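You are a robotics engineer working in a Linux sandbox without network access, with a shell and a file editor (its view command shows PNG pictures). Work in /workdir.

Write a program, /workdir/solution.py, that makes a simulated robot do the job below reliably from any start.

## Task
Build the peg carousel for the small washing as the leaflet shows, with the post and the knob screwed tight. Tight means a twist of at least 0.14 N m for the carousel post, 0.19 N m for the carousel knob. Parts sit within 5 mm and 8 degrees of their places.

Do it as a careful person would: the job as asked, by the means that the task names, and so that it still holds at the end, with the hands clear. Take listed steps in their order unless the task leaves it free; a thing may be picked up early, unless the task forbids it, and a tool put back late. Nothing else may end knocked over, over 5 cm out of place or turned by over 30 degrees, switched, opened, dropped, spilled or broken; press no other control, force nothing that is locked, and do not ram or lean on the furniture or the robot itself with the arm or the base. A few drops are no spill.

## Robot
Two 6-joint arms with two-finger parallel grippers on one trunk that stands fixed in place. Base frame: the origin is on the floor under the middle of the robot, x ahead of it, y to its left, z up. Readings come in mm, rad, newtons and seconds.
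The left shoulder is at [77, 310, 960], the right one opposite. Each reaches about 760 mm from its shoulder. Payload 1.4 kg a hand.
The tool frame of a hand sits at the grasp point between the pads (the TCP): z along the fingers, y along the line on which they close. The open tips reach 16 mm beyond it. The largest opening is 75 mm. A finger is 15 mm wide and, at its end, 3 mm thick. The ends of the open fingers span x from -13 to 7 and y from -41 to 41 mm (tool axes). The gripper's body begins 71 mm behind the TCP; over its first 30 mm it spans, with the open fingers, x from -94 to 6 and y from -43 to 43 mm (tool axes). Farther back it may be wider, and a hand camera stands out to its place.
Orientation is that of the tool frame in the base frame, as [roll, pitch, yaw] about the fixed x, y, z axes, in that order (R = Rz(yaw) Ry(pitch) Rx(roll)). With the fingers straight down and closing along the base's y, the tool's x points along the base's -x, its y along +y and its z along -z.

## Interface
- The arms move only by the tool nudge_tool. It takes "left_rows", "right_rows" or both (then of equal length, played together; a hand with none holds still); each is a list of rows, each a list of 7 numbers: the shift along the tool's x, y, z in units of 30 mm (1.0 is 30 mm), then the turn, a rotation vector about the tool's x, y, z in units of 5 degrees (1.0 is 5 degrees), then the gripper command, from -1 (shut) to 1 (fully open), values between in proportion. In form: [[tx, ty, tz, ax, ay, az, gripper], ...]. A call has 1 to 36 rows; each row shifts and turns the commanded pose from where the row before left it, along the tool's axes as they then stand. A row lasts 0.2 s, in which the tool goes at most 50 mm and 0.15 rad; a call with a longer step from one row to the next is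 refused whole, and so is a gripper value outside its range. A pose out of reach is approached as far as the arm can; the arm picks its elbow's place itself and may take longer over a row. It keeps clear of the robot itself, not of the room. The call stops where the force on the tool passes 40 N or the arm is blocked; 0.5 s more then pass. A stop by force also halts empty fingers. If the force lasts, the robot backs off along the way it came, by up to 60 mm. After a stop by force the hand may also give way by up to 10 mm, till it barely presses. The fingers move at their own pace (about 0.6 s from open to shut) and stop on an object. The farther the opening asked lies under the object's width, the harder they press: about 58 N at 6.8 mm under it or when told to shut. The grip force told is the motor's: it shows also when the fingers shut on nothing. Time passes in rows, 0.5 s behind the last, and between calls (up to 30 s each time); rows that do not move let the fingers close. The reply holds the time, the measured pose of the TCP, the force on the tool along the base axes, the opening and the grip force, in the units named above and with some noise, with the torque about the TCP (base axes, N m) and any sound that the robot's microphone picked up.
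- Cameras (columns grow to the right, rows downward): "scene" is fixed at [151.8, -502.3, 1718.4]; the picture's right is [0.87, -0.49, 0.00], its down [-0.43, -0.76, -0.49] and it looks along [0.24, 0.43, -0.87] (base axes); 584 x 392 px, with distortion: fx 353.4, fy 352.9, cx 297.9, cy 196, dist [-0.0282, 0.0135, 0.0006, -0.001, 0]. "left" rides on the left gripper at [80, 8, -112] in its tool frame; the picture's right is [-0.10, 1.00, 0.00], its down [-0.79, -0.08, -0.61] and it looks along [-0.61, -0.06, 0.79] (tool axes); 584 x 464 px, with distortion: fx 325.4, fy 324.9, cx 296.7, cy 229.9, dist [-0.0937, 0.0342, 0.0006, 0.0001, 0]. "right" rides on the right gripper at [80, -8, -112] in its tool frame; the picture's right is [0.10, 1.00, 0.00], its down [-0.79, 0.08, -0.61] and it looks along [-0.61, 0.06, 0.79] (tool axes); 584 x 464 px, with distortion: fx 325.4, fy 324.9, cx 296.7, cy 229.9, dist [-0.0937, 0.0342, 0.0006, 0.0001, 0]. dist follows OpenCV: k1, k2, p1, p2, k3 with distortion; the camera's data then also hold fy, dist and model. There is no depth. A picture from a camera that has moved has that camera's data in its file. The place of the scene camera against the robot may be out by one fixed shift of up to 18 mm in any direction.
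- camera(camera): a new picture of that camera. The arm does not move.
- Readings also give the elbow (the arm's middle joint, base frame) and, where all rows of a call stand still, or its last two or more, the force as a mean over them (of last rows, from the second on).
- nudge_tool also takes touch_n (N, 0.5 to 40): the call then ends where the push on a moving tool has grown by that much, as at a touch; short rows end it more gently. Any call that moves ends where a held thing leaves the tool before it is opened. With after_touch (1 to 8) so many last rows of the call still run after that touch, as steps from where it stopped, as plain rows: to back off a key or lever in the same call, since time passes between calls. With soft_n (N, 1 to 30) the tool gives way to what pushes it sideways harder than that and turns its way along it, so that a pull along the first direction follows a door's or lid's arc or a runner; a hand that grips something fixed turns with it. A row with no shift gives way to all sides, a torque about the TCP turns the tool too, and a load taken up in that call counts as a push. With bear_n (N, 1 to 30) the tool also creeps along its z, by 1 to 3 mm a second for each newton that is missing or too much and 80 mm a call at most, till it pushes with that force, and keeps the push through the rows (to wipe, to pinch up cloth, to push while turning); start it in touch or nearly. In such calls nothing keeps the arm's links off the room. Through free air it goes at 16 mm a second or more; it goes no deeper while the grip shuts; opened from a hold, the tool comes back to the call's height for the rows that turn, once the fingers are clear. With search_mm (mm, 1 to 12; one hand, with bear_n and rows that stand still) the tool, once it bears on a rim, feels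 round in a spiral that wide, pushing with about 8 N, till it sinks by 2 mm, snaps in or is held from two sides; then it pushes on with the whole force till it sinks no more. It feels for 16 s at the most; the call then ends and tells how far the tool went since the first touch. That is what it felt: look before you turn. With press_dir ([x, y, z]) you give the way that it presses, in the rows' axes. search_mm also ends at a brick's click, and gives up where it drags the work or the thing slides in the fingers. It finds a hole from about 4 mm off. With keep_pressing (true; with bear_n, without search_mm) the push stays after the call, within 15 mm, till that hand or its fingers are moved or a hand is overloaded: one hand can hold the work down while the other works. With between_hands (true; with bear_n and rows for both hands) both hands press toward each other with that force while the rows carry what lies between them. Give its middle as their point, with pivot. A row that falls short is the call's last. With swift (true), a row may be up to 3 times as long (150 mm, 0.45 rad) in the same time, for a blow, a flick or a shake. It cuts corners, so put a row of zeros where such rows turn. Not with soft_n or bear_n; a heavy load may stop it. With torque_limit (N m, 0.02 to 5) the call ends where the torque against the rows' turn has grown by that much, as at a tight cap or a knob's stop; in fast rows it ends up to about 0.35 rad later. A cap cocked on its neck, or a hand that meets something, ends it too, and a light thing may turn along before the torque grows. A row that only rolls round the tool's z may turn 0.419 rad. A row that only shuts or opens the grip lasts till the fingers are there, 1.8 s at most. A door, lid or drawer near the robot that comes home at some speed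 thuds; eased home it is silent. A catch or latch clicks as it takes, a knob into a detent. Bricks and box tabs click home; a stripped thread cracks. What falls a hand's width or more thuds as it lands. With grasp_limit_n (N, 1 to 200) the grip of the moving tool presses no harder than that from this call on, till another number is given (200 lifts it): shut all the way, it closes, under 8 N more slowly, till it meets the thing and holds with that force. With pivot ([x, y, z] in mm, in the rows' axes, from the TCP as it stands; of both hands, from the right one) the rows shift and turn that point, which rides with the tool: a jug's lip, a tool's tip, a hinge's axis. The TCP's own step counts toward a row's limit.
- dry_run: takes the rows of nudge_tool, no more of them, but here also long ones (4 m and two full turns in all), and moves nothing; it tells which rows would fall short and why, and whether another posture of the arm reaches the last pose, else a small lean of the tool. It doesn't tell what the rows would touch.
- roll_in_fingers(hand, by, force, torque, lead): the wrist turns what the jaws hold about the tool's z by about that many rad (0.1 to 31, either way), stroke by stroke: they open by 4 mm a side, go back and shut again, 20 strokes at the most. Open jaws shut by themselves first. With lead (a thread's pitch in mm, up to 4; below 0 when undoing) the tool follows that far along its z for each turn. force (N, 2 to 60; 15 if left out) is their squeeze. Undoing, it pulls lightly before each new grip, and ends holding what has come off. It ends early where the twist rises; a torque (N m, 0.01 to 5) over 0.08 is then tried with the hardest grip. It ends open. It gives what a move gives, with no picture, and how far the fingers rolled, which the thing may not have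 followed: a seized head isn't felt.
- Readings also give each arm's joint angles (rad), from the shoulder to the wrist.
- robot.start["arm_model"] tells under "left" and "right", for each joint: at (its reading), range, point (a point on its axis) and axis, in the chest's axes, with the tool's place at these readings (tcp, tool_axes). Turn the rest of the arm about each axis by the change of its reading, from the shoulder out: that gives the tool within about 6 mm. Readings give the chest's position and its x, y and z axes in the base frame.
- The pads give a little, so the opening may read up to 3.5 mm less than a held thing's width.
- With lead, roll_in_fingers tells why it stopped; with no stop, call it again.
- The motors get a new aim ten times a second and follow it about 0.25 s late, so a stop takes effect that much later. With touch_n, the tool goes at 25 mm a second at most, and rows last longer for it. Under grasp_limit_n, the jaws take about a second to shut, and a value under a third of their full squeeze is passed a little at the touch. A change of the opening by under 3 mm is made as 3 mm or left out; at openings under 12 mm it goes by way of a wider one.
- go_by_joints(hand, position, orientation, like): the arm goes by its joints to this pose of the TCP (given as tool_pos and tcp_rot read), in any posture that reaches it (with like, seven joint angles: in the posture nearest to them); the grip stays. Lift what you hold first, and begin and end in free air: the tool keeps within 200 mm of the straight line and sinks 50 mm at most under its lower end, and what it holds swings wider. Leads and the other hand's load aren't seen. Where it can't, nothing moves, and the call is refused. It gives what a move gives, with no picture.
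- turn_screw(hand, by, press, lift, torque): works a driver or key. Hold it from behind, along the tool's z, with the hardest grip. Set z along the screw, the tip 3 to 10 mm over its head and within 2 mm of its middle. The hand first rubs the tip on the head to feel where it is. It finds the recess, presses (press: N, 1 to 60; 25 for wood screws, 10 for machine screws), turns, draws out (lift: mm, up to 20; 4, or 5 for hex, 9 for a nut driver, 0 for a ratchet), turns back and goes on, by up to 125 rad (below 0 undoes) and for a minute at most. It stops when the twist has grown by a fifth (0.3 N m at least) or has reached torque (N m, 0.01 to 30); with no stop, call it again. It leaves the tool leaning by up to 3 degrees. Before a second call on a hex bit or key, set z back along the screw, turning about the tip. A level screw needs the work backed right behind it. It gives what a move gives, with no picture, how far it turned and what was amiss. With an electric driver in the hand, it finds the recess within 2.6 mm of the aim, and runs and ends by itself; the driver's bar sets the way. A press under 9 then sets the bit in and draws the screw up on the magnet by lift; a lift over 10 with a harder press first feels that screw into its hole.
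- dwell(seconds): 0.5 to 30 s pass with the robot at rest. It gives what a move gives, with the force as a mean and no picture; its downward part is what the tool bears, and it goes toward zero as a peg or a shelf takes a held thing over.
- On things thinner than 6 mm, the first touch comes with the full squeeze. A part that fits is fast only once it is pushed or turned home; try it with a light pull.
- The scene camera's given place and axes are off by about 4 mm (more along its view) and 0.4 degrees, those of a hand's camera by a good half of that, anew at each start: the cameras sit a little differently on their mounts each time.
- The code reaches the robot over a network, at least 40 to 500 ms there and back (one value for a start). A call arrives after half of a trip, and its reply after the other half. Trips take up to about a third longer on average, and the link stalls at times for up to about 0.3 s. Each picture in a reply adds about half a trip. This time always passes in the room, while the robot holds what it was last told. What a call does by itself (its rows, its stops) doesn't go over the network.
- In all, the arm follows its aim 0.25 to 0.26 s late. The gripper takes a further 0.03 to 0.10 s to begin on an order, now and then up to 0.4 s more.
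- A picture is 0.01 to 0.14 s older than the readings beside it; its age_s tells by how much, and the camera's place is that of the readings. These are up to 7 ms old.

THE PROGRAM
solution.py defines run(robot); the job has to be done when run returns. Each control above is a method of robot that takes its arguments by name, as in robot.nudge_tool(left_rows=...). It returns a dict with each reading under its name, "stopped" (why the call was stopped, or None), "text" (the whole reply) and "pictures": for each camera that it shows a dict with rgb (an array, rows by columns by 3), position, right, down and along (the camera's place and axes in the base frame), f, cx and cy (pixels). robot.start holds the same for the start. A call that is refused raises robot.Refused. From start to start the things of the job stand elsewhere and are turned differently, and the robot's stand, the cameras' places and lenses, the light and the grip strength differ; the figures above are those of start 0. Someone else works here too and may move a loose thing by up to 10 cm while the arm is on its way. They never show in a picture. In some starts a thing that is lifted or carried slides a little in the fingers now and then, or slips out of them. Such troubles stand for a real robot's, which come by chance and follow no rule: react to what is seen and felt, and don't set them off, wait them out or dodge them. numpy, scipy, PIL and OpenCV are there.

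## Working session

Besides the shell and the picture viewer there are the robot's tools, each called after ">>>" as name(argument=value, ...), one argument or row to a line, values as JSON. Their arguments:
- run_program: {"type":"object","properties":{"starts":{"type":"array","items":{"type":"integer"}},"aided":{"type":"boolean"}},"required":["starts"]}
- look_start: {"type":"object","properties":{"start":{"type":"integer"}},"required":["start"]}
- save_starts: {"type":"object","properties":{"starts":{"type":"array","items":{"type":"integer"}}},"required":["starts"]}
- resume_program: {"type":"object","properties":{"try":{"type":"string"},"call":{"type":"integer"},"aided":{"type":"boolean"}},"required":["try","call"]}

Start 0 reads:
time_s: 0.0
left_tool_pos: [266.9, 452.2, 989.2]
left_tcp_rot: [3.14, -0.009, -3.132]
left_contact_force: [-0.1, 0.1, -0.1]
left_ft_torque: [0.03, 0.01, -0.01]
left_opening: 75.0
left_grasp_force: 0.1
left_joint angles: [-0.543, 0.087, 0.0, 1.698, 1.361, 1.576, -0.534]
left_elbow: [96.9, 322.0, 1223.1]
right_tool_pos: [252.7, -469.6, 989.8]
right_tcp_rot: [-3.138, -0.007, 3.131]
right_contact_force: [0.6, -0.2, 0.0]
right_ft_torque: [-0.01, 0.01, -0.02]
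right_opening: 75.0
right_grasp_force: 0.0
right_joint angles: [-0.62, 0.077, 0.0, 1.709, 1.361, 1.578, -0.609]
right_elbow: [93.1, -323.0, 1223.1]
chest position: [0.0, -0.1, 960.0]
chest axes: [[1.0, 0.0004, 0.0], [-0.0004, 1.0, 0.0], [0.0, 0.0, 1.0]]
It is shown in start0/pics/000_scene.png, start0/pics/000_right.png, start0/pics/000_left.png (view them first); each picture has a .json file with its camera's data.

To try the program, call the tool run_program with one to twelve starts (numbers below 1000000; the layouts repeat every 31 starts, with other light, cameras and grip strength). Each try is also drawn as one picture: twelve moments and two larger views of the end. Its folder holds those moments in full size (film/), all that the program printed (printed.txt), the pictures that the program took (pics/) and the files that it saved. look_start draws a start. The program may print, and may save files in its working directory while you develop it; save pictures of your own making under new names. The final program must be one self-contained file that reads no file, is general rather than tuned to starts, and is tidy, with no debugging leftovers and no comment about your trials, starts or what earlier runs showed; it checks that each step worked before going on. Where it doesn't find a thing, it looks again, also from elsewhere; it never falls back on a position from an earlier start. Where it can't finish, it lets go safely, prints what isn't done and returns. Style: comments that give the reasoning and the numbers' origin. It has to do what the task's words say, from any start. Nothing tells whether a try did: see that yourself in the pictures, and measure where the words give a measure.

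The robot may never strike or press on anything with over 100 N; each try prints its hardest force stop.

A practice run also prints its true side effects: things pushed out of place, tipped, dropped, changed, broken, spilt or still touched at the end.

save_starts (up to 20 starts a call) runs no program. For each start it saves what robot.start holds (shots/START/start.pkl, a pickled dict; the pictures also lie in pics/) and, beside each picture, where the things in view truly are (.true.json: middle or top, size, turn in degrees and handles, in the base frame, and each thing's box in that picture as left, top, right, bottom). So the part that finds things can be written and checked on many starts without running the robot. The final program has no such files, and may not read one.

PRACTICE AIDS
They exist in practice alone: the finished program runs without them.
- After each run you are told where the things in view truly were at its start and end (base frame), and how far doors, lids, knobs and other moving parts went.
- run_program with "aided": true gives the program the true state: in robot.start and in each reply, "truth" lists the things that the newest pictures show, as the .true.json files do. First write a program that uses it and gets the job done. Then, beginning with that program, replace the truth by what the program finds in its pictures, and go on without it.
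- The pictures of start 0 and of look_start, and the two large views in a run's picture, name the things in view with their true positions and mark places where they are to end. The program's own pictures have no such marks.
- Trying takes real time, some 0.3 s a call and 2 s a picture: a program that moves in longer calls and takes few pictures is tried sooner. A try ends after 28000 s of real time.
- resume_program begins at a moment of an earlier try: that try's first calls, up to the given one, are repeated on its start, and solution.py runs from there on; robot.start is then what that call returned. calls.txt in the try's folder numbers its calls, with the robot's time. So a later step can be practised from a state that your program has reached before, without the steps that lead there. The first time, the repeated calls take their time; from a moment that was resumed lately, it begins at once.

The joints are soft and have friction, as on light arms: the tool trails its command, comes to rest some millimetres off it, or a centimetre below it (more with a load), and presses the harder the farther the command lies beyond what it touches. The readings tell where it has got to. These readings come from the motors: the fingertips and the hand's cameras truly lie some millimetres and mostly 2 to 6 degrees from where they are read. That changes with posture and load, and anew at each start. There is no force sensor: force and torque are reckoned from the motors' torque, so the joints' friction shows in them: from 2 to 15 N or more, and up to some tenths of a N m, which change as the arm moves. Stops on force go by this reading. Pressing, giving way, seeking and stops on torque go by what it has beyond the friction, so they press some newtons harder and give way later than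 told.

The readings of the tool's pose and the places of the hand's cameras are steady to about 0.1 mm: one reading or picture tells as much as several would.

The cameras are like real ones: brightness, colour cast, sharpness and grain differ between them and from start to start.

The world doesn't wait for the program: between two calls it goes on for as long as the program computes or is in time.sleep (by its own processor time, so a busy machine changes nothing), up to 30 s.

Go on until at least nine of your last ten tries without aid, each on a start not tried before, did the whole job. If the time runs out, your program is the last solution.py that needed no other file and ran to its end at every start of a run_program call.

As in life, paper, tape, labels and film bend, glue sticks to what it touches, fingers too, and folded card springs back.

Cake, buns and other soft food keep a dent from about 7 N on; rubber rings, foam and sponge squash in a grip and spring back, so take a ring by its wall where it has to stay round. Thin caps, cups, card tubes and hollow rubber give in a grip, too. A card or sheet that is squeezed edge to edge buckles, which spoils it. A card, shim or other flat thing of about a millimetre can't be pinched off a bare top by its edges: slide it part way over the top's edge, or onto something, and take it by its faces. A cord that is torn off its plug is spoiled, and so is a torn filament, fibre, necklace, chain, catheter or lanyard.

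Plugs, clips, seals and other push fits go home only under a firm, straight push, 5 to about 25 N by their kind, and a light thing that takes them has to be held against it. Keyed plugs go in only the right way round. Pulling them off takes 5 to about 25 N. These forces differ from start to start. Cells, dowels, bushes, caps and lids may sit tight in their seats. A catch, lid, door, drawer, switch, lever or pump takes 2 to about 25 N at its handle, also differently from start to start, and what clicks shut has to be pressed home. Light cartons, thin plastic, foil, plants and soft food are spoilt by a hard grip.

```bash
cd /workdir; ls -laR . | head -50; cat start0/pics/*.json; nproc; free -g; python3 --version
```

```text
.:
total 16
drwxr-xr-x  4 agent agent 4096 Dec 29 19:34 .
drwxr-xr-x 22 root  root  4096 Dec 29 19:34 ..
drwxr-xr-x  2 agent agent 4096 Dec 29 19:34 pics
drwxr-xr-x  3 agent agent 4096 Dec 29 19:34 start0

./pics:
total 8
drwxr-xr-x 2 agent agent 4096 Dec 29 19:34 .
drwxr-xr-x 4 agent agent 4096 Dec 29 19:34 ..

./start0:
total 12
drwxr-xr-x 3 agent agent 4096 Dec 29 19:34 .
drwxr-xr-x 4 agent agent 4096 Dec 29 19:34 ..
drwxr-xr-x 2 agent agent 4096 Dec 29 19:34 pics

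./start0/pics:
total 1056
drwxr-xr-x 2 agent agent   4096 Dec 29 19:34 .
drwxr-xr-x 3 agent agent   4096 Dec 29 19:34 ..
-rw-r--r-- 1 agent agent    271 Jan  1  1970 000_left.json
-rw-r--r-- 1 agent agent 306983 Jan  1  1970 000_left.png
-rw-r--r-- 1 agent agent    275 Jan  1  1970 000_right.json
-rw-r--r-- 1 agent agent 343841 Jan  1  1970 000_right.png
-rw-r--r-- 1 agent agent    275 Jan  1  1970 000_scene.json
-rw-r--r-- 1 agent agent 406860 Jan  1  1970 000_scene.png
{"position": [187.7, 459.6, 1101.8], "right": [0.0882, 0.9961, 0.0], "down": [0.7927, -0.0702, 0.6056], "along": [0.6032, -0.0534, -0.7959], "f": 325.4, "cx": 296.7, "cy": 229.9, "fy": 324.9, "dist": [-0.0937, 0.0342, 0.0006, 0.0001, 0], "model": "radial", "age_s": 0.02}{"position": [174.6, -475.2, 1102.9], "right": [-0.087, 0.9962, -0.0026], "down": [0.7919, 0.0707, 0.6065], "along": [0.6044, 0.0507, -0.7951], "f": 325.4, "cx": 296.7, "cy": 229.9, "fy": 324.9, "dist": [-0.0937, 0.0342, 0.0006, 0.0001, 0], "model": "radial", "age_s": 0.033}{"position": [151.8, -502.3, 1718.4], "right": [0.8724, -0.4888, 0.0], "down": [-0.4264, -0.7611, -0.4889], "along": [0.2389, 0.4265, -0.8724], "f": 353.4, "cx": 297.9, "cy": 196.0, "fy": 352.9, "dist": [-0.0282, 0.0135, 0.0006, -0.001, 0], "model": "radial", "age_s": 0.106}2
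               total        used        free      shared  buff/cache   available
Mem:               3           0           3           0           0           3
Swap:              0           0           0
Python 3.13.15
```

View /workdir/start0/pics/000_scene.png

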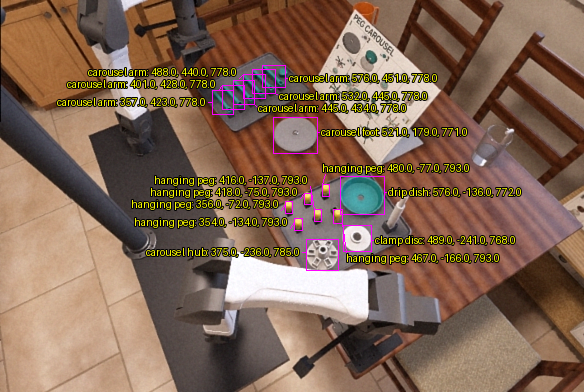

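View /workdir/start0/pics/000_right.png

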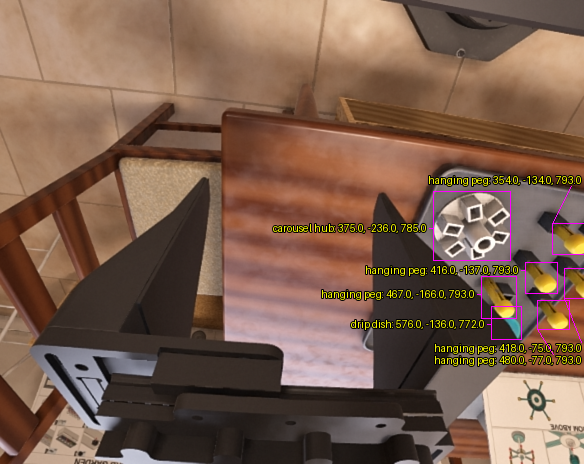

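View /workdir/start0/pics/000_left.png

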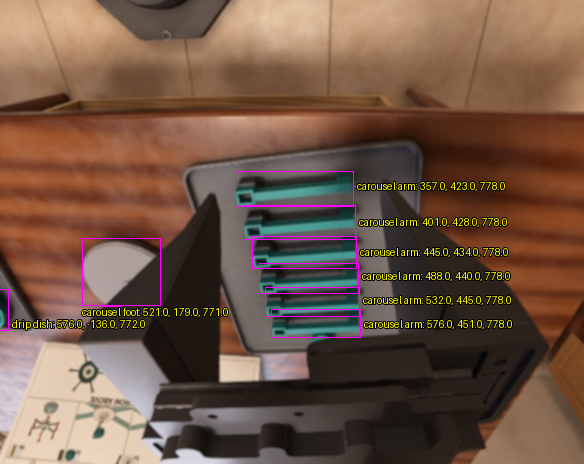

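>>> save_starts(
  starts=[0,1,2,3,4,5,6,7,8,9,10,11,12,13,14,15,16,17,18,19],
)

```text
shots/0: start.pkl, pics/000_scene.true.json, pics/000_right.true.json, pics/000_left.true.json
shots/1: start.pkl, pics/000_scene.true.json, pics/000_right.true.json, pics/000_left.true.json
shots/2: start.pkl, pics/000_scene.true.json, pics/000_right.true.json, pics/000_left.true.json
shots/3: start.pkl, pics/000_scene.true.json, pics/000_right.true.json, pics/000_left.true.json
shots/4: start.pkl, pics/000_scene.true.json, pics/000_right.true.json, pics/000_left.true.json
shots/5: start.pkl, pics/000_scene.true.json, pics/000_right.true.json, pics/000_left.true.json
shots/6: start.pkl, pics/000_scene.true.json, pics/000_right.true.json, pics/000_left.true.json
shots/7: start.pkl, pics/000_scene.true.json, pics/000_right.true.json, pics/000_left.true.json
shots/8: start.pkl, pics/000_scene.true.json, pics/000_right.true.json, pics/000_left.true.json
shots/9: start.pkl, pics/000_scene.true.json, pics/000_right.true.json, pics/000_left.true.json
shots/10: start.pkl, pics/000_scene.true.json, pics/000_right.true.json, pics/000_left.true.json
shots/11: start.pkl, pics/000_scene.true.json, pics/000_right.true.json, pics/000_left.true.json
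shots/12: start.pkl, pics/000_scene.true.json, pics/000_right.true.json, pics/000_left.true.json
shots/13: start.pkl, pics/000_scene.true.json, pics/000_right.true.json, pics/000_left.true.json
shots/14: start.pkl, pics/000_scene.true.json, pics/000_right.true.json, pics/000_left.true.json
shots/15: start.pkl, pics/000_scene.true.json, pics/000_right.true.json, pics/000_left.true.json
shots/16: start.pkl, pics/000_scene.true.json, pics/000_right.true.json, pics/000_left.true.json
shots/17: start.pkl, pics/000_scene.true.json, pics/000_right.true.json, pics/000_left.true.json
shots/18: start.pkl, pics/000_scene.true.json, pics/000_right.true.json, pics/000_left.true.json
shots/19: start.pkl, pics/000_scene.true.json, pics/000_right.true.json, pics/000_left.true.json
```

>>> save_starts(
  starts=[20,21,22,23,24,25,26,27,28,29,30],
)

```text
shots/20: start.pkl, pics/000_scene.true.json, pics/000_right.true.json, pics/000_left.true.json
shots/21: start.pkl, pics/000_scene.true.json, pics/000_right.true.json, pics/000_left.true.json
shots/22: start.pkl, pics/000_scene.true.json, pics/000_right.true.json, pics/000_left.true.json
shots/23: start.pkl, pics/000_scene.true.json, pics/000_right.true.json, pics/000_left.true.json
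shots/24: start.pkl, pics/000_scene.true.json, pics/000_right.true.json, pics/000_left.true.json
shots/25: start.pkl, pics/000_scene.true.json, pics/000_right.true.json, pics/000_left.true.json
shots/26: start.pkl, pics/000_scene.true.json, pics/000_right.true.json, pics/000_left.true.json
shots/27: start.pkl, pics/000_scene.true.json, pics/000_right.true.json, pics/000_left.true.json
shots/28: start.pkl, pics/000_scene.true.json, pics/000_right.true.json, pics/000_left.true.json
shots/29: start.pkl, pics/000_scene.true.json, pics/000_right.true.json, pics/000_left.true.json
shots/30: start.pkl, pics/000_scene.true.json, pics/000_right.true.json, pics/000_left.true.json
```

```bash
cd /workdir; ls -R shots/0; cat shots/0/pics/000_scene.true.json; echo; python3 -c "
import pickle
d=pickle.load(open('shots/0/start.pkl','rb'))
for k,v in d.items():
    if k=='pictures':
        for c,p in v.items(): print(c,{a:(b if a!='rgb' else b.shape) for a,b in p.items()})
    else: print(k,':',v)
"; pip list 2>/dev/null
```

```text
shots/0:
pics
start.pkl

shots/0/pics:
000_left.json
000_left.png
000_left.true.json
000_right.json
000_right.png
000_right.true.json
000_scene.json
000_scene.png
000_scene.true.json
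{"time_s": 0.0, "things": [{"name": "carousel foot", "centre": [521.0, 179.0, 771.0], "size": [150.0, 150.0, 32.0], "yaw": -175.0, "tilt": 0, "foot_top_z": [755.0, 787.0], "box": [273, 117, 317, 153]}, {"name": "drip dish", "centre": [576.0, -136.0, 772.0], "size": [132.0, 132.0, 22.0], "yaw": -92.0, "tilt": 0, "foot_top_z": [761.0, 783.0], "box": [340, 176, 384, 214]}, {"name": "carousel hub", "centre": [375.0, -236.0, 785.0], "size": [88.0, 88.0, 48.0], "yaw": -92.0, "tilt": 0, "foot_top_z": [761.0, 809.0], "box": [306, 239, 338, 270]}, {"name": "carousel arm", "centre": [357.0, 423.0, 778.0], "size": [126.0, 18.0, 34.0], "yaw": -83.0, "tilt": 0, "foot_top_z": [761.0, 795.0], "box": [212, 90, 233, 114]}, {"name": "hanging peg", "centre": [356.0, -72.0, 793.0], "size": [21.0, 21.0, 64.0], "yaw": -92.0, "tilt": 0, "foot_top_z": [761.0, 825.0], "box": [285, 201, 292, 213]}, {"name": "carousel arm", "centre": [401.0, 428.0, 778.0], "size": [126.0, 18.0, 34.0], "yaw": -83.0, "tilt": 0, "foot_top_z": [761.0, 795.0], "box": [222, 85, 244, 109]}, {"name": "hanging peg", "centre": [354.0, -134.0, 793.0], "size": [21.0, 21.0, 64.0], "yaw": -92.0, "tilt": 0, "foot_top_z": [761.0, 825.0], "box": [294, 218, 302, 230]}, {"name": "carousel arm", "centre": [445.0, 434.0, 778.0], "size": [126.0, 18.0, 34.0], "yaw": -83.0, "tilt": 0, "foot_top_z": [761.0, 795.0], "box": [233, 80, 254, 104]}, {"name": "hanging peg", "centre": [418.0, -75.0, 793.0], "size": [21.0, 21.0, 64.0], "yaw": -92.0, "tilt": 0, "foot_top_z": [761.0, 825.0], "box": [304, 193, 311, 204]}, {"name": "carousel arm", "centre": [488.0, 440.0, 778.0], "size": [126.0, 18.0, 34.0], "yaw": -83.0, "tilt": 0, "foot_top_z": [761.0, 795.0], "box": [243, 74, 265, 98]}, {"name": "hanging peg", "centre": [416.0, -137.0, 793.0], "size":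 [21.0, 21.0, 64.0], "yaw": -92.0, "tilt": 0, "foot_top_z": [761.0, 825.0], "box": [314, 209, 321, 221]}, {"name": "carousel arm", "centre": [532.0, 445.0, 778.0], "size": [126.0, 18.0, 34.0], "yaw": -83.0, "tilt": 0, "foot_top_z": [761.0, 795.0], "box": [252, 69, 275, 93]}, {"name": "hanging peg", "centre": [480.0, -77.0, 793.0], "size": [21.0, 21.0, 64.0], "yaw": -92.0, "tilt": 0, "foot_top_z": [761.0, 825.0], "box": [322, 184, 329, 196]}, {"name": "carousel arm", "centre": [576.0, 451.0, 778.0], "size": [126.0, 18.0, 34.0], "yaw": -83.0, "tilt": 0, "foot_top_z": [761.0, 795.0], "box": [262, 65, 285, 87]}, {"name": "hanging peg", "centre": [467.0, -166.0, 793.0], "size": [21.0, 21.0, 64.0], "yaw": 86.0, "tilt": 0, "foot_top_z": [761.0, 825.0], "box": [333, 209, 342, 223]}, {"name": "clamp disc", "centre": [489.0, -241.0, 768.0], "size": [82.0, 82.0, 14.0], "yaw": -92.0, "tilt": 0, "foot_top_z": [761.0, 775.0], "box": [343, 225, 371, 251]}]}
stopped : None
text : time_s: 0.0
left_tool_pos: [266.9, 452.2, 989.2]
left_tcp_rot: [3.14, -0.009, -3.132]
left_contact_force: [-0.1, 0.1, -0.1]
left_ft_torque: [0.03, 0.01, -0.01]
left_opening: 75.0
left_grasp_force: 0.1
left_joint angles: [-0.543, 0.087, 0.0, 1.698, 1.361, 1.576, -0.534]
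left_elbow: [96.9, 322.0, 1223.1]
right_tool_pos: [252.7, -469.6, 989.8]
right_tcp_rot: [-3.138, -0.007, 3.131]
right_contact_force: [0.6, -0.2, 0.0]
right_ft_torque: [-0.01, 0.01, -0.02]
right_opening: 75.0
right_grasp_force: 0.0
right_joint angles: [-0.62, 0.077, 0.0, 1.709, 1.361, 1.578, -0.609]
right_elbow: [93.1, -323.0, 1223.1]
chest position: [0.0, -0.1, 960.0]
chest axes: [[1.0, 0.0004, 0.0], [-0.0004, 1.0, 0.0], [0.0, 0.0, 1.0]]
time_s : 0.0
left_tool_pos : [266.9, 452.2, 989.2]
left_tcp_rot : [3.14, -0.009, -3.132]
left_contact_force : [-0.1, 0.1, -0.1]
left_ft_torque : [0.03, 0.01, -0.01]
left_opening : 75.0
left_grasp_force : 0.1
left_joint angles : [-0.543, 0.087, 0.0, 1.698, 1.361, 1.576, -0.534]
left_elbow : [96.9, 322.0, 1223.1]
right_tool_pos : [252.7, -469.6, 989.8]
right_tcp_rot : [-3.138, -0.007, 3.131]
right_contact_force : [0.6, -0.2, 0.0]
right_ft_torque : [-0.01, 0.01, -0.02]
right_opening : 75.0
right_grasp_force : 0.0
right_joint angles : [-0.62, 0.077, 0.0, 1.709, 1.361, 1.578, -0.609]
right_elbow : [93.1, -323.0, 1223.1]
chest position : [0.0, -0.1, 960.0]
chest axes : [[1.0, 0.0004, 0.0], [-0.0004, 1.0, 0.0], [0.0, 0.0, 1.0]]
scene {'position': array([ 151.8, -502.3, 1718.4]), 'right': array([ 0.8724, -0.4888,  0.    ]), 'down': array([-0.4264, -0.7611, -0.4889]), 'along': array([ 0.2389,  0.4265, -0.8724]), 'f': 353.4, 'cx': 297.9, 'cy': 196.0, 'fy': 352.9, 'dist': array([-0.0282,  0.0135,  0.0006, -0.001 ,  0.    ]), 'model': 'radial', 'age_s': 0.106, 'rgb': (392, 584, 3)}
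right {'position': array([ 174.6, -475.2, 1102.9]), 'right': array([-0.087 ,  0.9962, -0.0026]), 'down': array([0.7919, 0.0707, 0.6065]), 'along': array([ 0.6044,  0.0507, -0.7951]), 'f': 325.4, 'cx': 296.7, 'cy': 229.9, 'fy': 324.9, 'dist': array([-0.0937,  0.0342,  0.0006,  0.0001,  0.    ]), 'model': 'radial', 'age_s': 0.033, 'rgb': (464, 584, 3)}
left {'position': array([ 187.7,  459.6, 1101.8]), 'right': array([0.0882, 0.9961, 0.    ]), 'down': array([ 0.7927, -0.0702,  0.6056]), 'along': array([ 0.6032, -0.0534, -0.7959]), 'f': 325.4, 'cx': 296.7, 'cy': 229.9, 'fy': 324.9, 'dist': array([-0.0937,  0.0342,  0.0006,  0.0001,  0.    ]), 'model': 'radial', 'age_s': 0.02, 'rgb': (464, 584, 3)}
arm_model : {'left': {'at': [-0.54262, 0.08779, 0.00017, 1.6989, 1.36205, 1.57621, -0.53425], 'range': [[-2.58309, 3.01942], [-1.53589, 2.05949], [0.0, 0.0], [0.03491, 3.05433], [-1.53589, 1.53589], [0.03491, 3.10669], [-2.05949, 2.05949]], 'point': [[60.0, 300.0, -40.9], [77.1, 310.3, 0.0], [77.1, 310.3, 0.0], [97.0, 322.3, 263.0], [312.9, 452.5, 269.1], [346.2, 472.6, 194.8], [312.1, 452.3, 159.8]], 'axis': [[0.0, 0.0, -1.0], [-0.5164, 0.8563, 0.0], [0.0, 0.0, 0.0], [-0.5164, 0.8563, 0.0], [-0.5164, 0.8563, 0.0], [0.8563, 0.5164, -0.0072], [0.009, -0.0009, 1.0]], 'slides': [False, False, False, False, False, False, False], 'tcp': [266.9, 452.0, 29.2], 'tool_axes': [[-0.9999, -0.0085, 0.009], [-0.0085, 1.0, 0.001], [-0.009, 0.0009, -1.0]]}, 'right': {'at': [-0.61959, 0.07645, 0.0, 1.70868, 1.36048, 1.5776, -0.6086], 'range': [[-2.58309, 3.01942], [-1.53589, 2.05949], [0.0, 0.0], [0.03491, 3.05433], [-1.53589, 1.53589], [0.03491, 3.10669], [-2.05949, 2.05949]], 'point': [[60.0, -300.0, -40.9], [76.3, -311.6, 0.0], [76.3, -311.6, 0.0], [92.7, -323.3, 263.2], [298.0, -469.7, 269.8],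 [329.9, -492.5, 195.6], [297.5, -469.7, 160.5]], 'axis': [[0.0, 0.0, 1.0], [0.5807, 0.8141, 0.0], [0.0, 0.0, 0.0], [0.5807, 0.8141, 0.0], [0.5807, 0.8141, 0.0], [-0.8141, 0.5807, 0.0041], [-0.0073, -0.0032, -1.0]], 'slides': [False, False, False, False, False, False, False], 'tcp': [252.5, -469.6, 29.8], 'tool_axes': [[-0.9999, 0.011, 0.0073], [0.011, 0.9999, -0.0033], [-0.0073, -0.0032, -1.0]]}}
```

```bash
cd /workdir; python3 -c "
import pickle,numpy as np,cv2
ims=[]
for s in range(31):
    d=pickle.load(open(f'shots/{s}/start.pkl','rb'))
    im=d['pictures']['scene']['rgb'][:,:,::-1].copy()
    print(s,im.shape,d['pictures']['left']['rgb'].shape,d['pictures']['scene']['position'],d['pictures']['scene']['f'],d['pictures']['left']['f'],d['chest position'])
    im=cv2.resize(im,(584,392))
    cv2.putText(im,str(s),(5,25),0,0.9,(0,255,255),2)
    ims.append(im)
ims.append(ims[0]*0)
import os
os.makedirs('v',exist_ok=True)
for k in range(4):
    a=ims[k*9:k*9+9]
    while len(a)<9:a.append(ims[-1])
    cv2.imwrite(f'v/sheet{k}.jpg',np.vstack([np.hstack(a[i*3:i*3+3]) for i in range(3)]))
d=pickle.load(open(f'shots/0/start.pkl','rb'))
im=d['pictures']['scene']['rgb'][:,:,::-1]
cv2.imwrite('v/a.png',cv2.resize(im[0:290,190:470],None,fx=4,fy=4,interpolation=cv2.INTER_CUBIC))
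"
```

```text
0 (392, 584, 3) (464, 584, 3) [ 151.8 -502.3 1718.4] 353.4 325.4 [0.0, -0.1, 960.0]
1 (392, 584, 3) (464, 584, 3) [  97.7  554.6 2087.6] 480.6 325.4 [0.1, 0.2, 959.9]
2 (392, 584, 3) (464, 584, 3) [ 100.  -941.6 1154. ] 509.1 325.4 [0.2, -0.0, 959.9]
3 (392, 584, 3) (464, 584, 3) [ 226.  -518.1 1703.9] 500.4 325.4 [0.0, 0.1, 960.1]
4 (392, 584, 3) (464, 584, 3) [ -19.8  710.5 1921.2] 509.1 325.4 [0.0, 0.0, 959.9]
5 (392, 584, 3) (464, 584, 3) [ 240.5  680.3 1586.7] 367.5 325.4 [0.1, -0.0, 959.9]
6 (392, 584, 3) (464, 584, 3) [-346.  1310.5 1929.1] 509.1 325.4 [0.0, 0.1, 960.0]
7 (392, 584, 3) (464, 584, 3) [ 270.1  628.1 1719.8] 366.6 325.4 [0.1, -0.1, 960.1]
8 (392, 584, 3) (464, 584, 3) [ 282.3  848.7 1621.7] 390.0 325.4 [0.1, 0.0, 959.8]
9 (392, 584, 3) (464, 584, 3) [-203.5 1299.7 1279. ] 509.1 325.4 [-0.1, -0.2, 960.0]
10 (392, 584, 3) (464, 584, 3) [-254.1 -966.9 1992.1] 509.1 325.4 [-0.2, -0.2, 960.0]
11 (392, 584, 3) (464, 584, 3) [-161.7  979.6 1722.8] 509.1 325.4 [0.0, 0.1, 959.9]
12 (392, 584, 3) (464, 584, 3) [ -97.   704.1 1535. ] 469.0 325.4 [0.0, 0.0, 959.9]
13 (392, 584, 3) (464, 584, 3) [  37.3 -478.4 1682.5] 377.1 325.4 [0.2, 0.1, 960.2]
14 (392, 584, 3) (464, 584, 3) [ 235.9  825.6 1622.2] 358.0 325.4 [-0.0, 0.1, 960.1]
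15 (392, 584, 3) (464, 584, 3) [ 140.6 1065.3 1588.2] 509.1 325.4 [0.0, 0.1, 959.8]
16 (392, 584, 3) (464, 584, 3) [ -35.9 -276.1 1745.3] 509.1 325.4 [-0.1, 0.0, 959.9]
17 (392, 584, 3) (464, 584, 3) [ 221.1  729.5 1587.1] 383.2 325.4 [-0.2, -0.2, 960.1]
18 (392, 584, 3) (464, 584, 3) [ 214.9  -87.3 1888.6] 325.3 325.4 [0.0, -0.1, 959.9]
19 (392, 584, 3) (464, 584, 3) [ 153.1 -164.6 1853.8] 336.2 325.4 [-0.0, 0.0, 960.1]
20 (392, 584, 3) (464, 584, 3) [-107.5 1433.6 1879.1] 509.1 325.4 [0.1, 0.0, 960.0]
21 (392, 584, 3) (464, 584, 3) [  38.5 -398.9 1721.4] 377.5 325.4 [-0.0, 0.0, 960.1]
22 (392, 584, 3) (464, 584, 3) [ 196.4  230.2 1797.6] 426.6 325.4 [0.1, -0.2, 960.0]
23 (392, 584, 3) (464, 584, 3) [ -22.5  833.8 1413.9] 430.0 325.4 [-0.2, -0.1, 959.9]
24 (392, 584, 3) (464, 584, 3) [ 208.1 -590.  1631.9] 509.1 325.4 [-0.1, 0.2, 959.9]
25 (392, 584, 3) (464, 584, 3) [  38.5 -429.  1717.8] 372.2 325.4 [-0.1, -0.0, 959.8]
26 (392, 584, 3) (464, 584, 3) [ -85.5 1407.  2008.5] 509.1 325.4 [0.0, -0.2, 960.0]
27 (392, 584, 3) (464, 584, 3) [ 223.4  638.3 1736.3] 368.9 325.4 [0.0, -0.2, 960.2]
28 (392, 584, 3) (464, 584, 3) [-103.7  836.9 1480.4] 409.4 325.4 [-0.2, -0.2, 960.0]
29 (392, 584, 3) (464, 584, 3) [ 138.   935.5 1797.1] 509.1 325.4 [0.0, -0.0, 960.0]
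30 (392, 584, 3) (464, 584, 3) [ 138.6 -575.1 1651.9] 379.0 325.4 [0.1, -0.2, 960.1]
```

View /workdir/v/a.png

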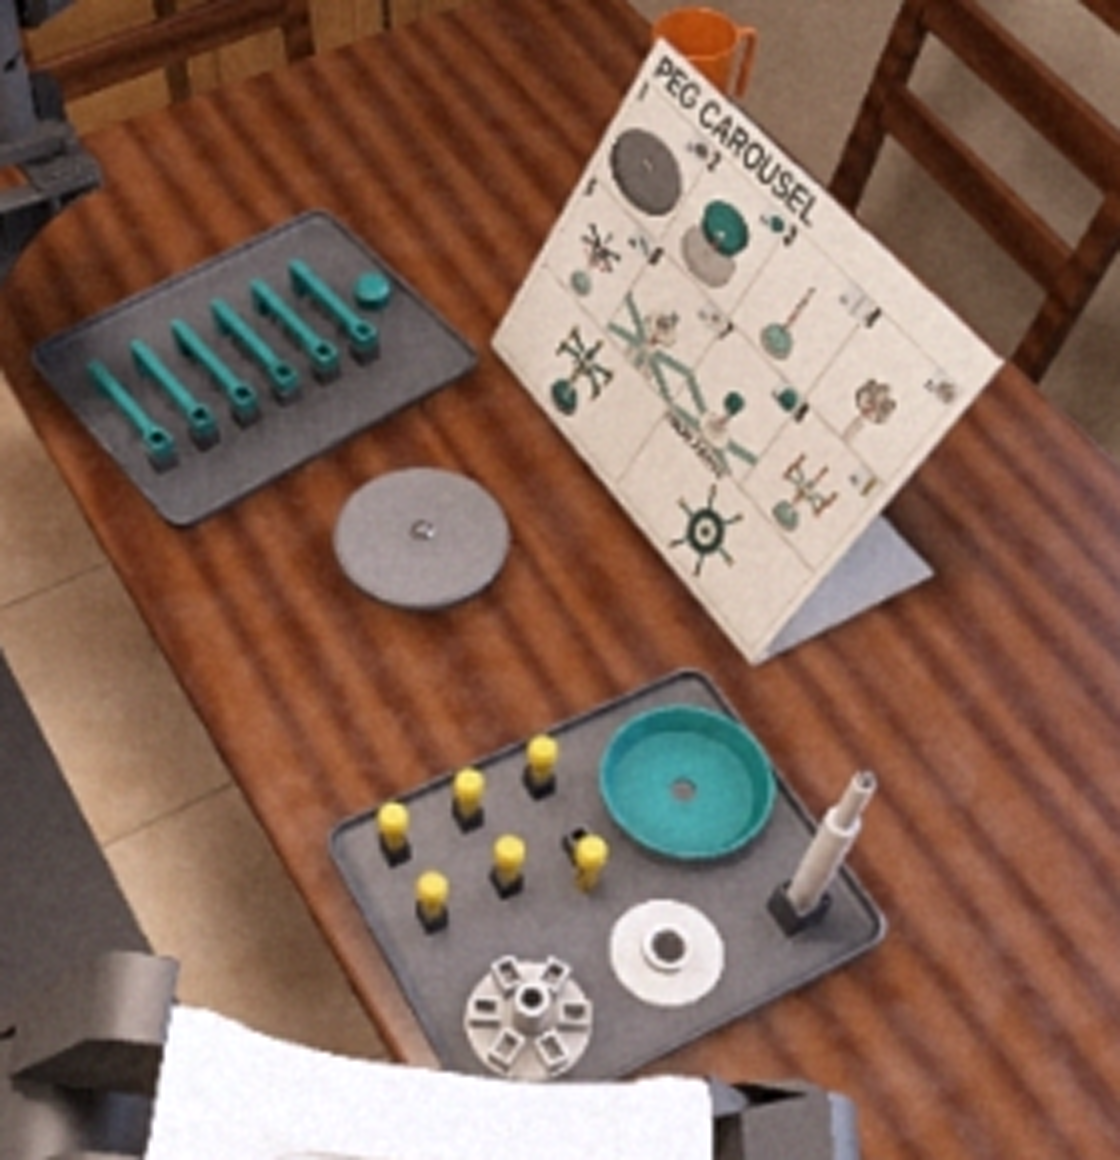

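View /workdir/v/sheet0.jpg

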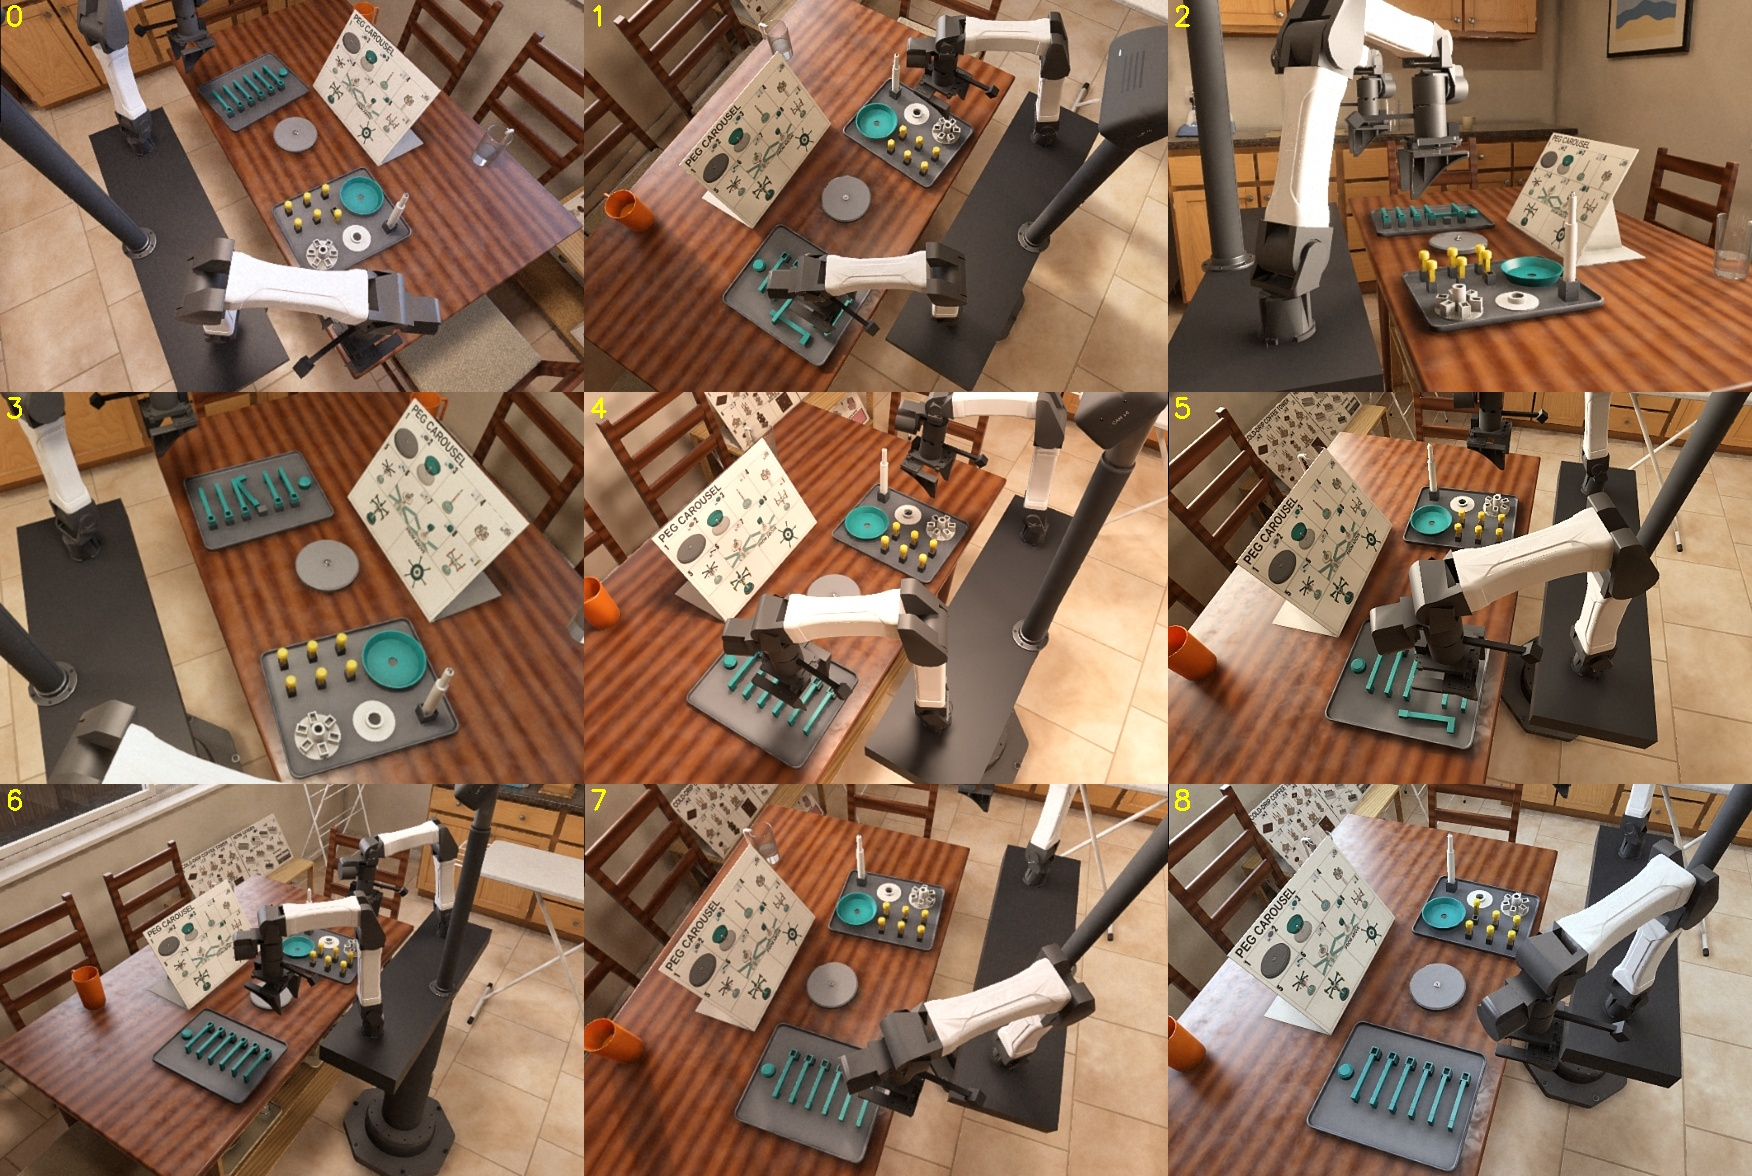

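```bash
cd /workdir; python3 -c "
import json,glob
for s in range(31):
    seen={}
    for c in ['scene','left','right']:
        for t in json.load(open(f'shots/{s}/pics/000_{c}.true.json'))['things']:
            seen[(t['name'],tuple(t['centre']))]=t
    print('==',s)
    by={}
    for (n,c),t in seen.items(): by.setdefault(n,[]).append(t)
    for n,l in sorted(by.items()):
        print('  ',n[:14],' '.join('(%d,%d,%d|%d|%d)'%(*t['centre'],t['yaw'],t['tilt']) for t in sorted(l,key=lambda t:t['centre'][0])), set(tuple(int(x) for x in t['size']) for t in l) if s<1 or len(set(tuple(t['size']) for t in l))>1 else '')
" > v/truth.txt; head -c 9000 v/truth.txt; grep -c . v/truth.txt; cut -c1-17 v/truth.txt | grep -v == | sort | uniq -c
```

```text
== 0
   carousel arm (357,423,778|-83|0) (401,428,778|-83|0) (445,434,778|-83|0) (488,440,778|-83|0) (532,445,778|-83|0) (576,451,778|-83|0) {(126, 18, 34)}
   carousel foot (521,179,771|-175|0) {(150, 150, 32)}
   carousel hub (375,-236,785|-92|0) {(88, 88, 48)}
   clamp disc (489,-241,768|-92|0) {(82, 82, 14)}
   drip dish (576,-136,772|-92|0) {(132, 132, 22)}
   hanging peg (354,-134,793|-92|0) (356,-72,793|-92|0) (416,-137,793|-92|0) (418,-75,793|-92|0) (467,-166,793|86|0) (480,-77,793|-92|0) {(21, 21, 64)}
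== 1
   carousel arm (304,440,778|-91|0) (348,439,778|-91|0) (406,537,768|0|90) (442,487,769|-92|10) (480,436,778|-91|0) (524,436,778|-91|0) 
   carousel foot (477,139,771|113|0) 
   carousel hub (330,-222,785|-96|0) 
   clamp disc (445,-234,768|-96|0) 
   drip dish (537,-134,772|-96|0) 
   hanging peg (315,-119,793|-96|0) (322,-58,793|-96|0) (377,-125,793|-96|0) (383,-64,793|-96|0) (439,-132,793|-96|0) (445,-70,793|-96|0) 
== 2
   carousel arm (305,527,778|-93|0) (349,525,778|-93|0) (393,523,778|-93|0) (437,521,778|-93|0) (492,529,768|-173|90) (524,517,778|-93|0) 
   carousel foot (453,264,771|155|0) 
   carousel hub (345,-109,785|-89|0) 
   clamp disc (460,-107,768|-89|0) 
   drip dish (540,2,772|-89|0) 
   hanging peg (317,53,793|-89|0) (318,-9,793|-89|0) (379,54,793|-89|0) (380,-8,793|-89|0) (441,55,793|-89|0) (441,16,793|-73|0) 
== 3
   carousel arm (354,397,778|-92|0) (398,395,778|-92|0) (442,394,778|-92|0) (478,422,768|-81|90) (530,390,778|-92|0) (574,389,778|-92|0) 
   carousel foot (567,119,771|142|0) 
   carousel hub (381,-249,785|-97|0) 
   clamp disc (495,-263,768|-97|0) 
   drip dish (589,-165,772|-97|0) 
   hanging peg (368,-146,793|-97|0) (375,-84,793|-97|0) (429,-153,793|-97|0) (437,-92,793|-97|0) (491,-161,793|-97|0) (498,-99,793|-97|0) 
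== 4
   carousel arm (311,393,778|-90|0) (355,393,778|-90|0) (399,393,778|-90|0) (443,393,778|-90|0) (487,393,778|-90|0) (531,394,778|-90|0) 
   carousel foot (465,99,771|148|0) 
   carousel hub (320,-273,785|-92|0) 
   clamp disc (435,-277,768|-92|0) 
   drip dish (521,-172,772|-92|0) 
   hanging peg (299,-171,793|-92|0) (301,-109,793|-92|0) (361,-173,793|-92|0) (363,-111,793|-92|0) (423,-175,793|-92|0) (425,-113,793|-92|0) 
== 5
   carousel arm (308,368,778|-89|0) (352,369,778|-89|0) (381,469,768|6|90) (440,370,778|-89|0) (484,371,778|-89|0) (528,371,778|-89|0) 
   carousel foot (428,99,771|-126|0) 
   carousel hub (350,-258,785|-87|0) 
   clamp disc (464,-252,768|-87|0) 
   drip dish (540,-140,772|-87|0) 
   hanging peg (316,-97,793|-87|0) (319,-159,793|-87|0) (378,-94,793|-87|0) (381,-156,793|-87|0) (440,-90,793|-87|0) (443,-152,793|-87|0) 
== 6
   carousel arm (311,542,778|-88|0) (355,544,778|-88|0) (399,545,778|-88|0) (443,547,778|-88|0) (487,549,778|-88|0) (531,550,778|-88|0) 
   carousel foot (468,251,771|-127|0) 
   carousel hub (350,-144,785|-86|0) 
   clamp disc (465,-137,768|-86|0) 
   drip dish (540,-24,772|-86|0) 
   hanging peg (315,17,793|-86|0) (319,-45,793|-86|0) (377,21,793|-86|0) (381,-41,793|-86|0) (439,25,793|-86|0) (443,-37,793|-86|0) 
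== 7
   carousel arm (352,490,778|-90|0) (396,490,778|-90|0) (440,490,778|-90|0) (484,489,778|-90|0) (528,489,778|-90|0) (572,489,778|-90|0) 
   carousel foot (556,206,771|10|0) 
   carousel hub (389,-193,785|-87|0) 
   clamp disc (504,-186,768|-87|0) 
   drip dish (579,-73,772|-87|0) 
   hanging peg (355,-32,793|-87|0) (358,-94,793|-87|0) (416,-28,793|-87|0) (420,-90,793|-87|0) (478,-24,793|-87|0) (482,-86,793|-87|0) 
== 8
   carousel arm (360,585,778|-90|0) (404,585,778|-90|0) (448,585,778|-90|0) (492,585,778|-90|0) (536,585,778|-90|0) (580,585,778|-90|0) 
   carousel foot (504,302,771|-50|0) 
   carousel hub (370,-56,785|-91|0) 
   clamp disc (485,-59,768|-91|0) 
   drip dish (570,47,772|-91|0) 
   hanging peg (348,46,793|-91|0) (350,108,793|-91|0) (410,44,793|-91|0) (412,106,793|-91|0) (474,105,793|-91|0) (477,12,793|-5|0) 
== 9
   carousel arm (250,566,778|-92|0) (294,565,778|-92|0) (338,563,778|-92|0) (382,562,778|-92|0) (426,560,778|-92|0) (470,559,778|-92|0) 
   carousel foot (459,286,771|-69|0) 
   carousel hub (277,-131,785|-92|0) 
   clamp disc (392,-134,768|-92|0) 
   drip dish (477,-28,772|-92|0) 
   hanging peg (255,-29,793|-92|0) (257,33,793|-92|0) (317,-31,793|-92|0) (319,31,793|-92|0) (379,-33,793|-92|0) (381,29,793|-92|0) 
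== 10
   carousel arm (311,492,778|-97|0) (355,487,778|-97|0) (399,482,778|-97|0) (442,476,778|-97|0) (486,471,778|-97|0) (530,466,778|-97|0) 
   carousel foot (530,133,771|-45|0) 
   carousel hub (330,-229,785|-88|0) 
   clamp disc (445,-224,768|-88|0) 
   drip dish (522,-113,772|-88|0) 
   hanging peg (298,-67,793|-88|0) (301,-129,793|-88|0) (360,-64,793|-88|0) (363,-126,793|-88|0) (422,-62,793|-88|0) (425,-124,793|-88|0) 
== 11
   carousel arm (356,551,778|-99|0) (399,544,778|-99|0) (443,537,778|-99|0) (486,530,778|-99|0) (530,523,778|-99|0) (573,516,778|-99|0) 
   carousel foot (564,205,771|35|0) 
   carousel hub (390,-150,785|-94|0) 
   clamp disc (505,-158,768|-94|0) 
   drip dish (594,-56,772|-94|0) 
   hanging peg (372,-47,793|-94|0) (377,15,793|-94|0) (434,-52,793|-94|0) (438,10,793|-94|0) (496,-56,793|-94|0) (500,6,793|-94|0) 
== 12
   carousel arm (362,540,778|-92|0) (405,539,778|-92|0) (449,537,778|-92|0) (493,535,778|-92|0) (537,533,778|-92|0) (581,531,778|-92|0) 
   carousel foot (469,252,771|96|0) 
   carousel hub (368,-120,785|-90|0) 
   clamp disc (483,-121,768|-90|0) 
   drip dish (566,-13,772|-90|0) 
   hanging peg (344,44,793|-90|0) (344,-18,793|-90|0) (406,43,793|-90|0) (406,-19,793|-90|0) (457,-48,793|93|0) (468,43,793|-90|0) 
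== 13
   carousel arm (360,498,778|-89|0) (404,499,778|-89|0) (448,500,778|-89|0) (492,500,778|-89|0) (536,501,778|-89|0) (580,502,778|-89|0) 
   carousel foot (542,202,771|-20|0) 
   carousel hub (369,-149,785|-92|0) 
   clamp disc (484,-152,768|-92|0) 
   drip dish (569,-47,772|-92|0) 
   hanging peg (347,-47,793|-92|0) (349,15,793|-92|0) (409,-49,793|-92|0) (411,13,793|-92|0) (471,-51,793|-92|0) (473,11,793|-92|0) 
== 14
   carousel arm (359,625,778|-95|0) (403,621,778|-95|0) (447,617,778|-95|0) (491,613,778|-95|0) (535,609,778|-95|0) (579,605,778|-95|0) 
   carousel foot (476,285,771|168|0) 
   carousel hub (394,-82,785|-88|0) 
   clamp disc (508,-78,768|-88|0) 
   drip dish (587,32,772|-88|0) 
   hanging peg (364,80,793|-88|0) (366,19,793|-88|0) (426,82,793|-88|0) (428,20,793|-88|0) (469,46,793|137|0) (488,84,793|-88|0) 
== 15
   carousel arm (307,359,778|-86|0) (351,362,778|-86|0) (395,366,778|-86|0) (438,369,778|-86|0) (482,372,778|-86|0) (526,375,778|-86|0) 
   carousel foot (480,76,771|172|0) 
   carousel hub (329,-271,785|-94|0) 
   clamp disc (444,-279,768|-94|0) 
   drip dish (533,-177,772|-94|0) 
   hanging peg (311,-169,793|-94|0) (315,-107,793|-94|0) (372,-173,793|-94|0) (376,-111,793|-94|0) (434,-177,793|-94|0) (438,-115,793|-94|0) 
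== 16
   carousel arm (352,591,778|-94|0) (396,588,778|-94|0) (440,585,778|-94|0) (484,582,778|-94|0) (528,579,778|-94|0) (572,576,778|-94|0) 
   carousel foot (561,277,771|-60|0) 
   carousel hub (390,-128,785|-87|0) 
   clamp disc (505,-123,768|-87|0) 
   drip dish (582,-12,772|-87|0) 
   hanging peg (357,33,793|-87|0) (360,-29,793|-87|0) (419,36,793|-87|0) (422,-26,793|-87|0) (460,-19,793|-165|0) (481,39,793|-87|0) 
== 17
   carousel arm (356,472,778|-93|0) (400,470,778|-93|0) (444,467,778|-93|0) (488,465,778|-93|0) (532,463,778|-93|0) (576,461,778|-93|0) 
   carousel foot (578,191,771|85|0) 
   carousel hub (396,-197,785|-85|0) 
   clamp disc (511,-188,768|-85|0) 
   drip dish (584,-73,772|-85|0) 
   hanging peg (358,-37,793|-85|0) (363,-98,793|-85|0) (420,-31,793|-85|0) (425,-93,793|-85|0) (482,-26,793|-85|0) (487,-88,793|-85|0) 
== 18
   carousel arm (350,466,778|-84|0) (394,471,778|-84|0) (438,476,778|-84|0) (481,480,778|-84|0) (525,485,778|-84|0) (569,490,778|-84|0) 
   carousel foot (523,212,771|-36|0) 
   carousel hub (377,-190,785|-91|0) 
   clamp disc (492,-193,768|-91|0) 
   drip dish (577,-87,772|-91|0) 
   hanging peg (355,-89,793|-91|0) (356,-27,793|-91|0) (417,-90,793|-91|0) (418,-28,793|-91|0) (479,-92,793|-91|0) (480,-30,793|-91|0) 
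== 19
   carousel arm (297,502,778|-94|0) (340,498,778|-94|0) (384,495,778|-94|0) (428,492,778|-94|0) (472,489,778|-94|0) (516,486,778|-94|0) 
   carousel foot (484,177,771|-75|0) 
   carousel hub (325,-170,785|-88|0) 
   clamp disc (440,-166,768|-88|0) 
   drip dish (518,-55,772|-88|0) 
   hanging peg (294,-8,793|-88|0) (296,-70,793|-88|0) (356,-6,793|-88|0) (358,-68,793|-88|0) (408,-42,793|-154|0) (418,-3,793|-88|0) 
== 20
   carousel arm (303,499,778|-91|0) (347,498,778|-91|0) (391,497,778|-91|0) (435,496,778|-91|0) (479,495,778|-91|0) (523,494,778|-91|0) 
   carousel foot (431,229,771|60|0) 
   carousel hub (320,-186,785|-90|0) 
   clamp disc (435,-186,768|-90|0) 
   drip dish (517,-77,772|-90|0) 
   hanging peg (294,-24,793|-90|0) (295,-86,793|-90|0) (356,-23,793|-90|0) (357,-85,793|-90|0) (418,-23,793|-90|0) (419,-85,793|-90|0) 
== 21
   ca217
     31    carousel arm (
     31    carousel foot 
     31    carousel hub (
      3    clamp disc (39
      1    clamp disc (41
      2    clamp disc (43
      6    clamp disc (44
      1    clamp disc (45
      3    clamp disc (46
      5    clamp disc (48
      4    clamp disc (49
      4    clamp disc (50
      2    clamp disc (51
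      1    drip dish (477
      1    drip dish (480
      1    drip dish (483
      1    drip dish (493
      1    drip dish (517
      1    drip dish (518
      1    drip dish (521
      1    drip dish (522
      1    drip dish (530
      1    drip dish (533
      1    drip dish (535
      1    drip dish (537
      1    drip dish (539
      3    drip dish (540
      1    drip dish (565
      1    drip dish (566
      1    drip dish (569
      1    drip dish (570
      1    drip dish (576
      1    drip dish (577
      1    drip dish (579
      1    drip dish (581
      1    drip dish (582
      1    drip dish (583
      2    drip dish (584
      1    drip dish (587
      1    drip dish (589
      1    drip dish (594
      8    hanging peg (2
     23    hanging peg (3
```

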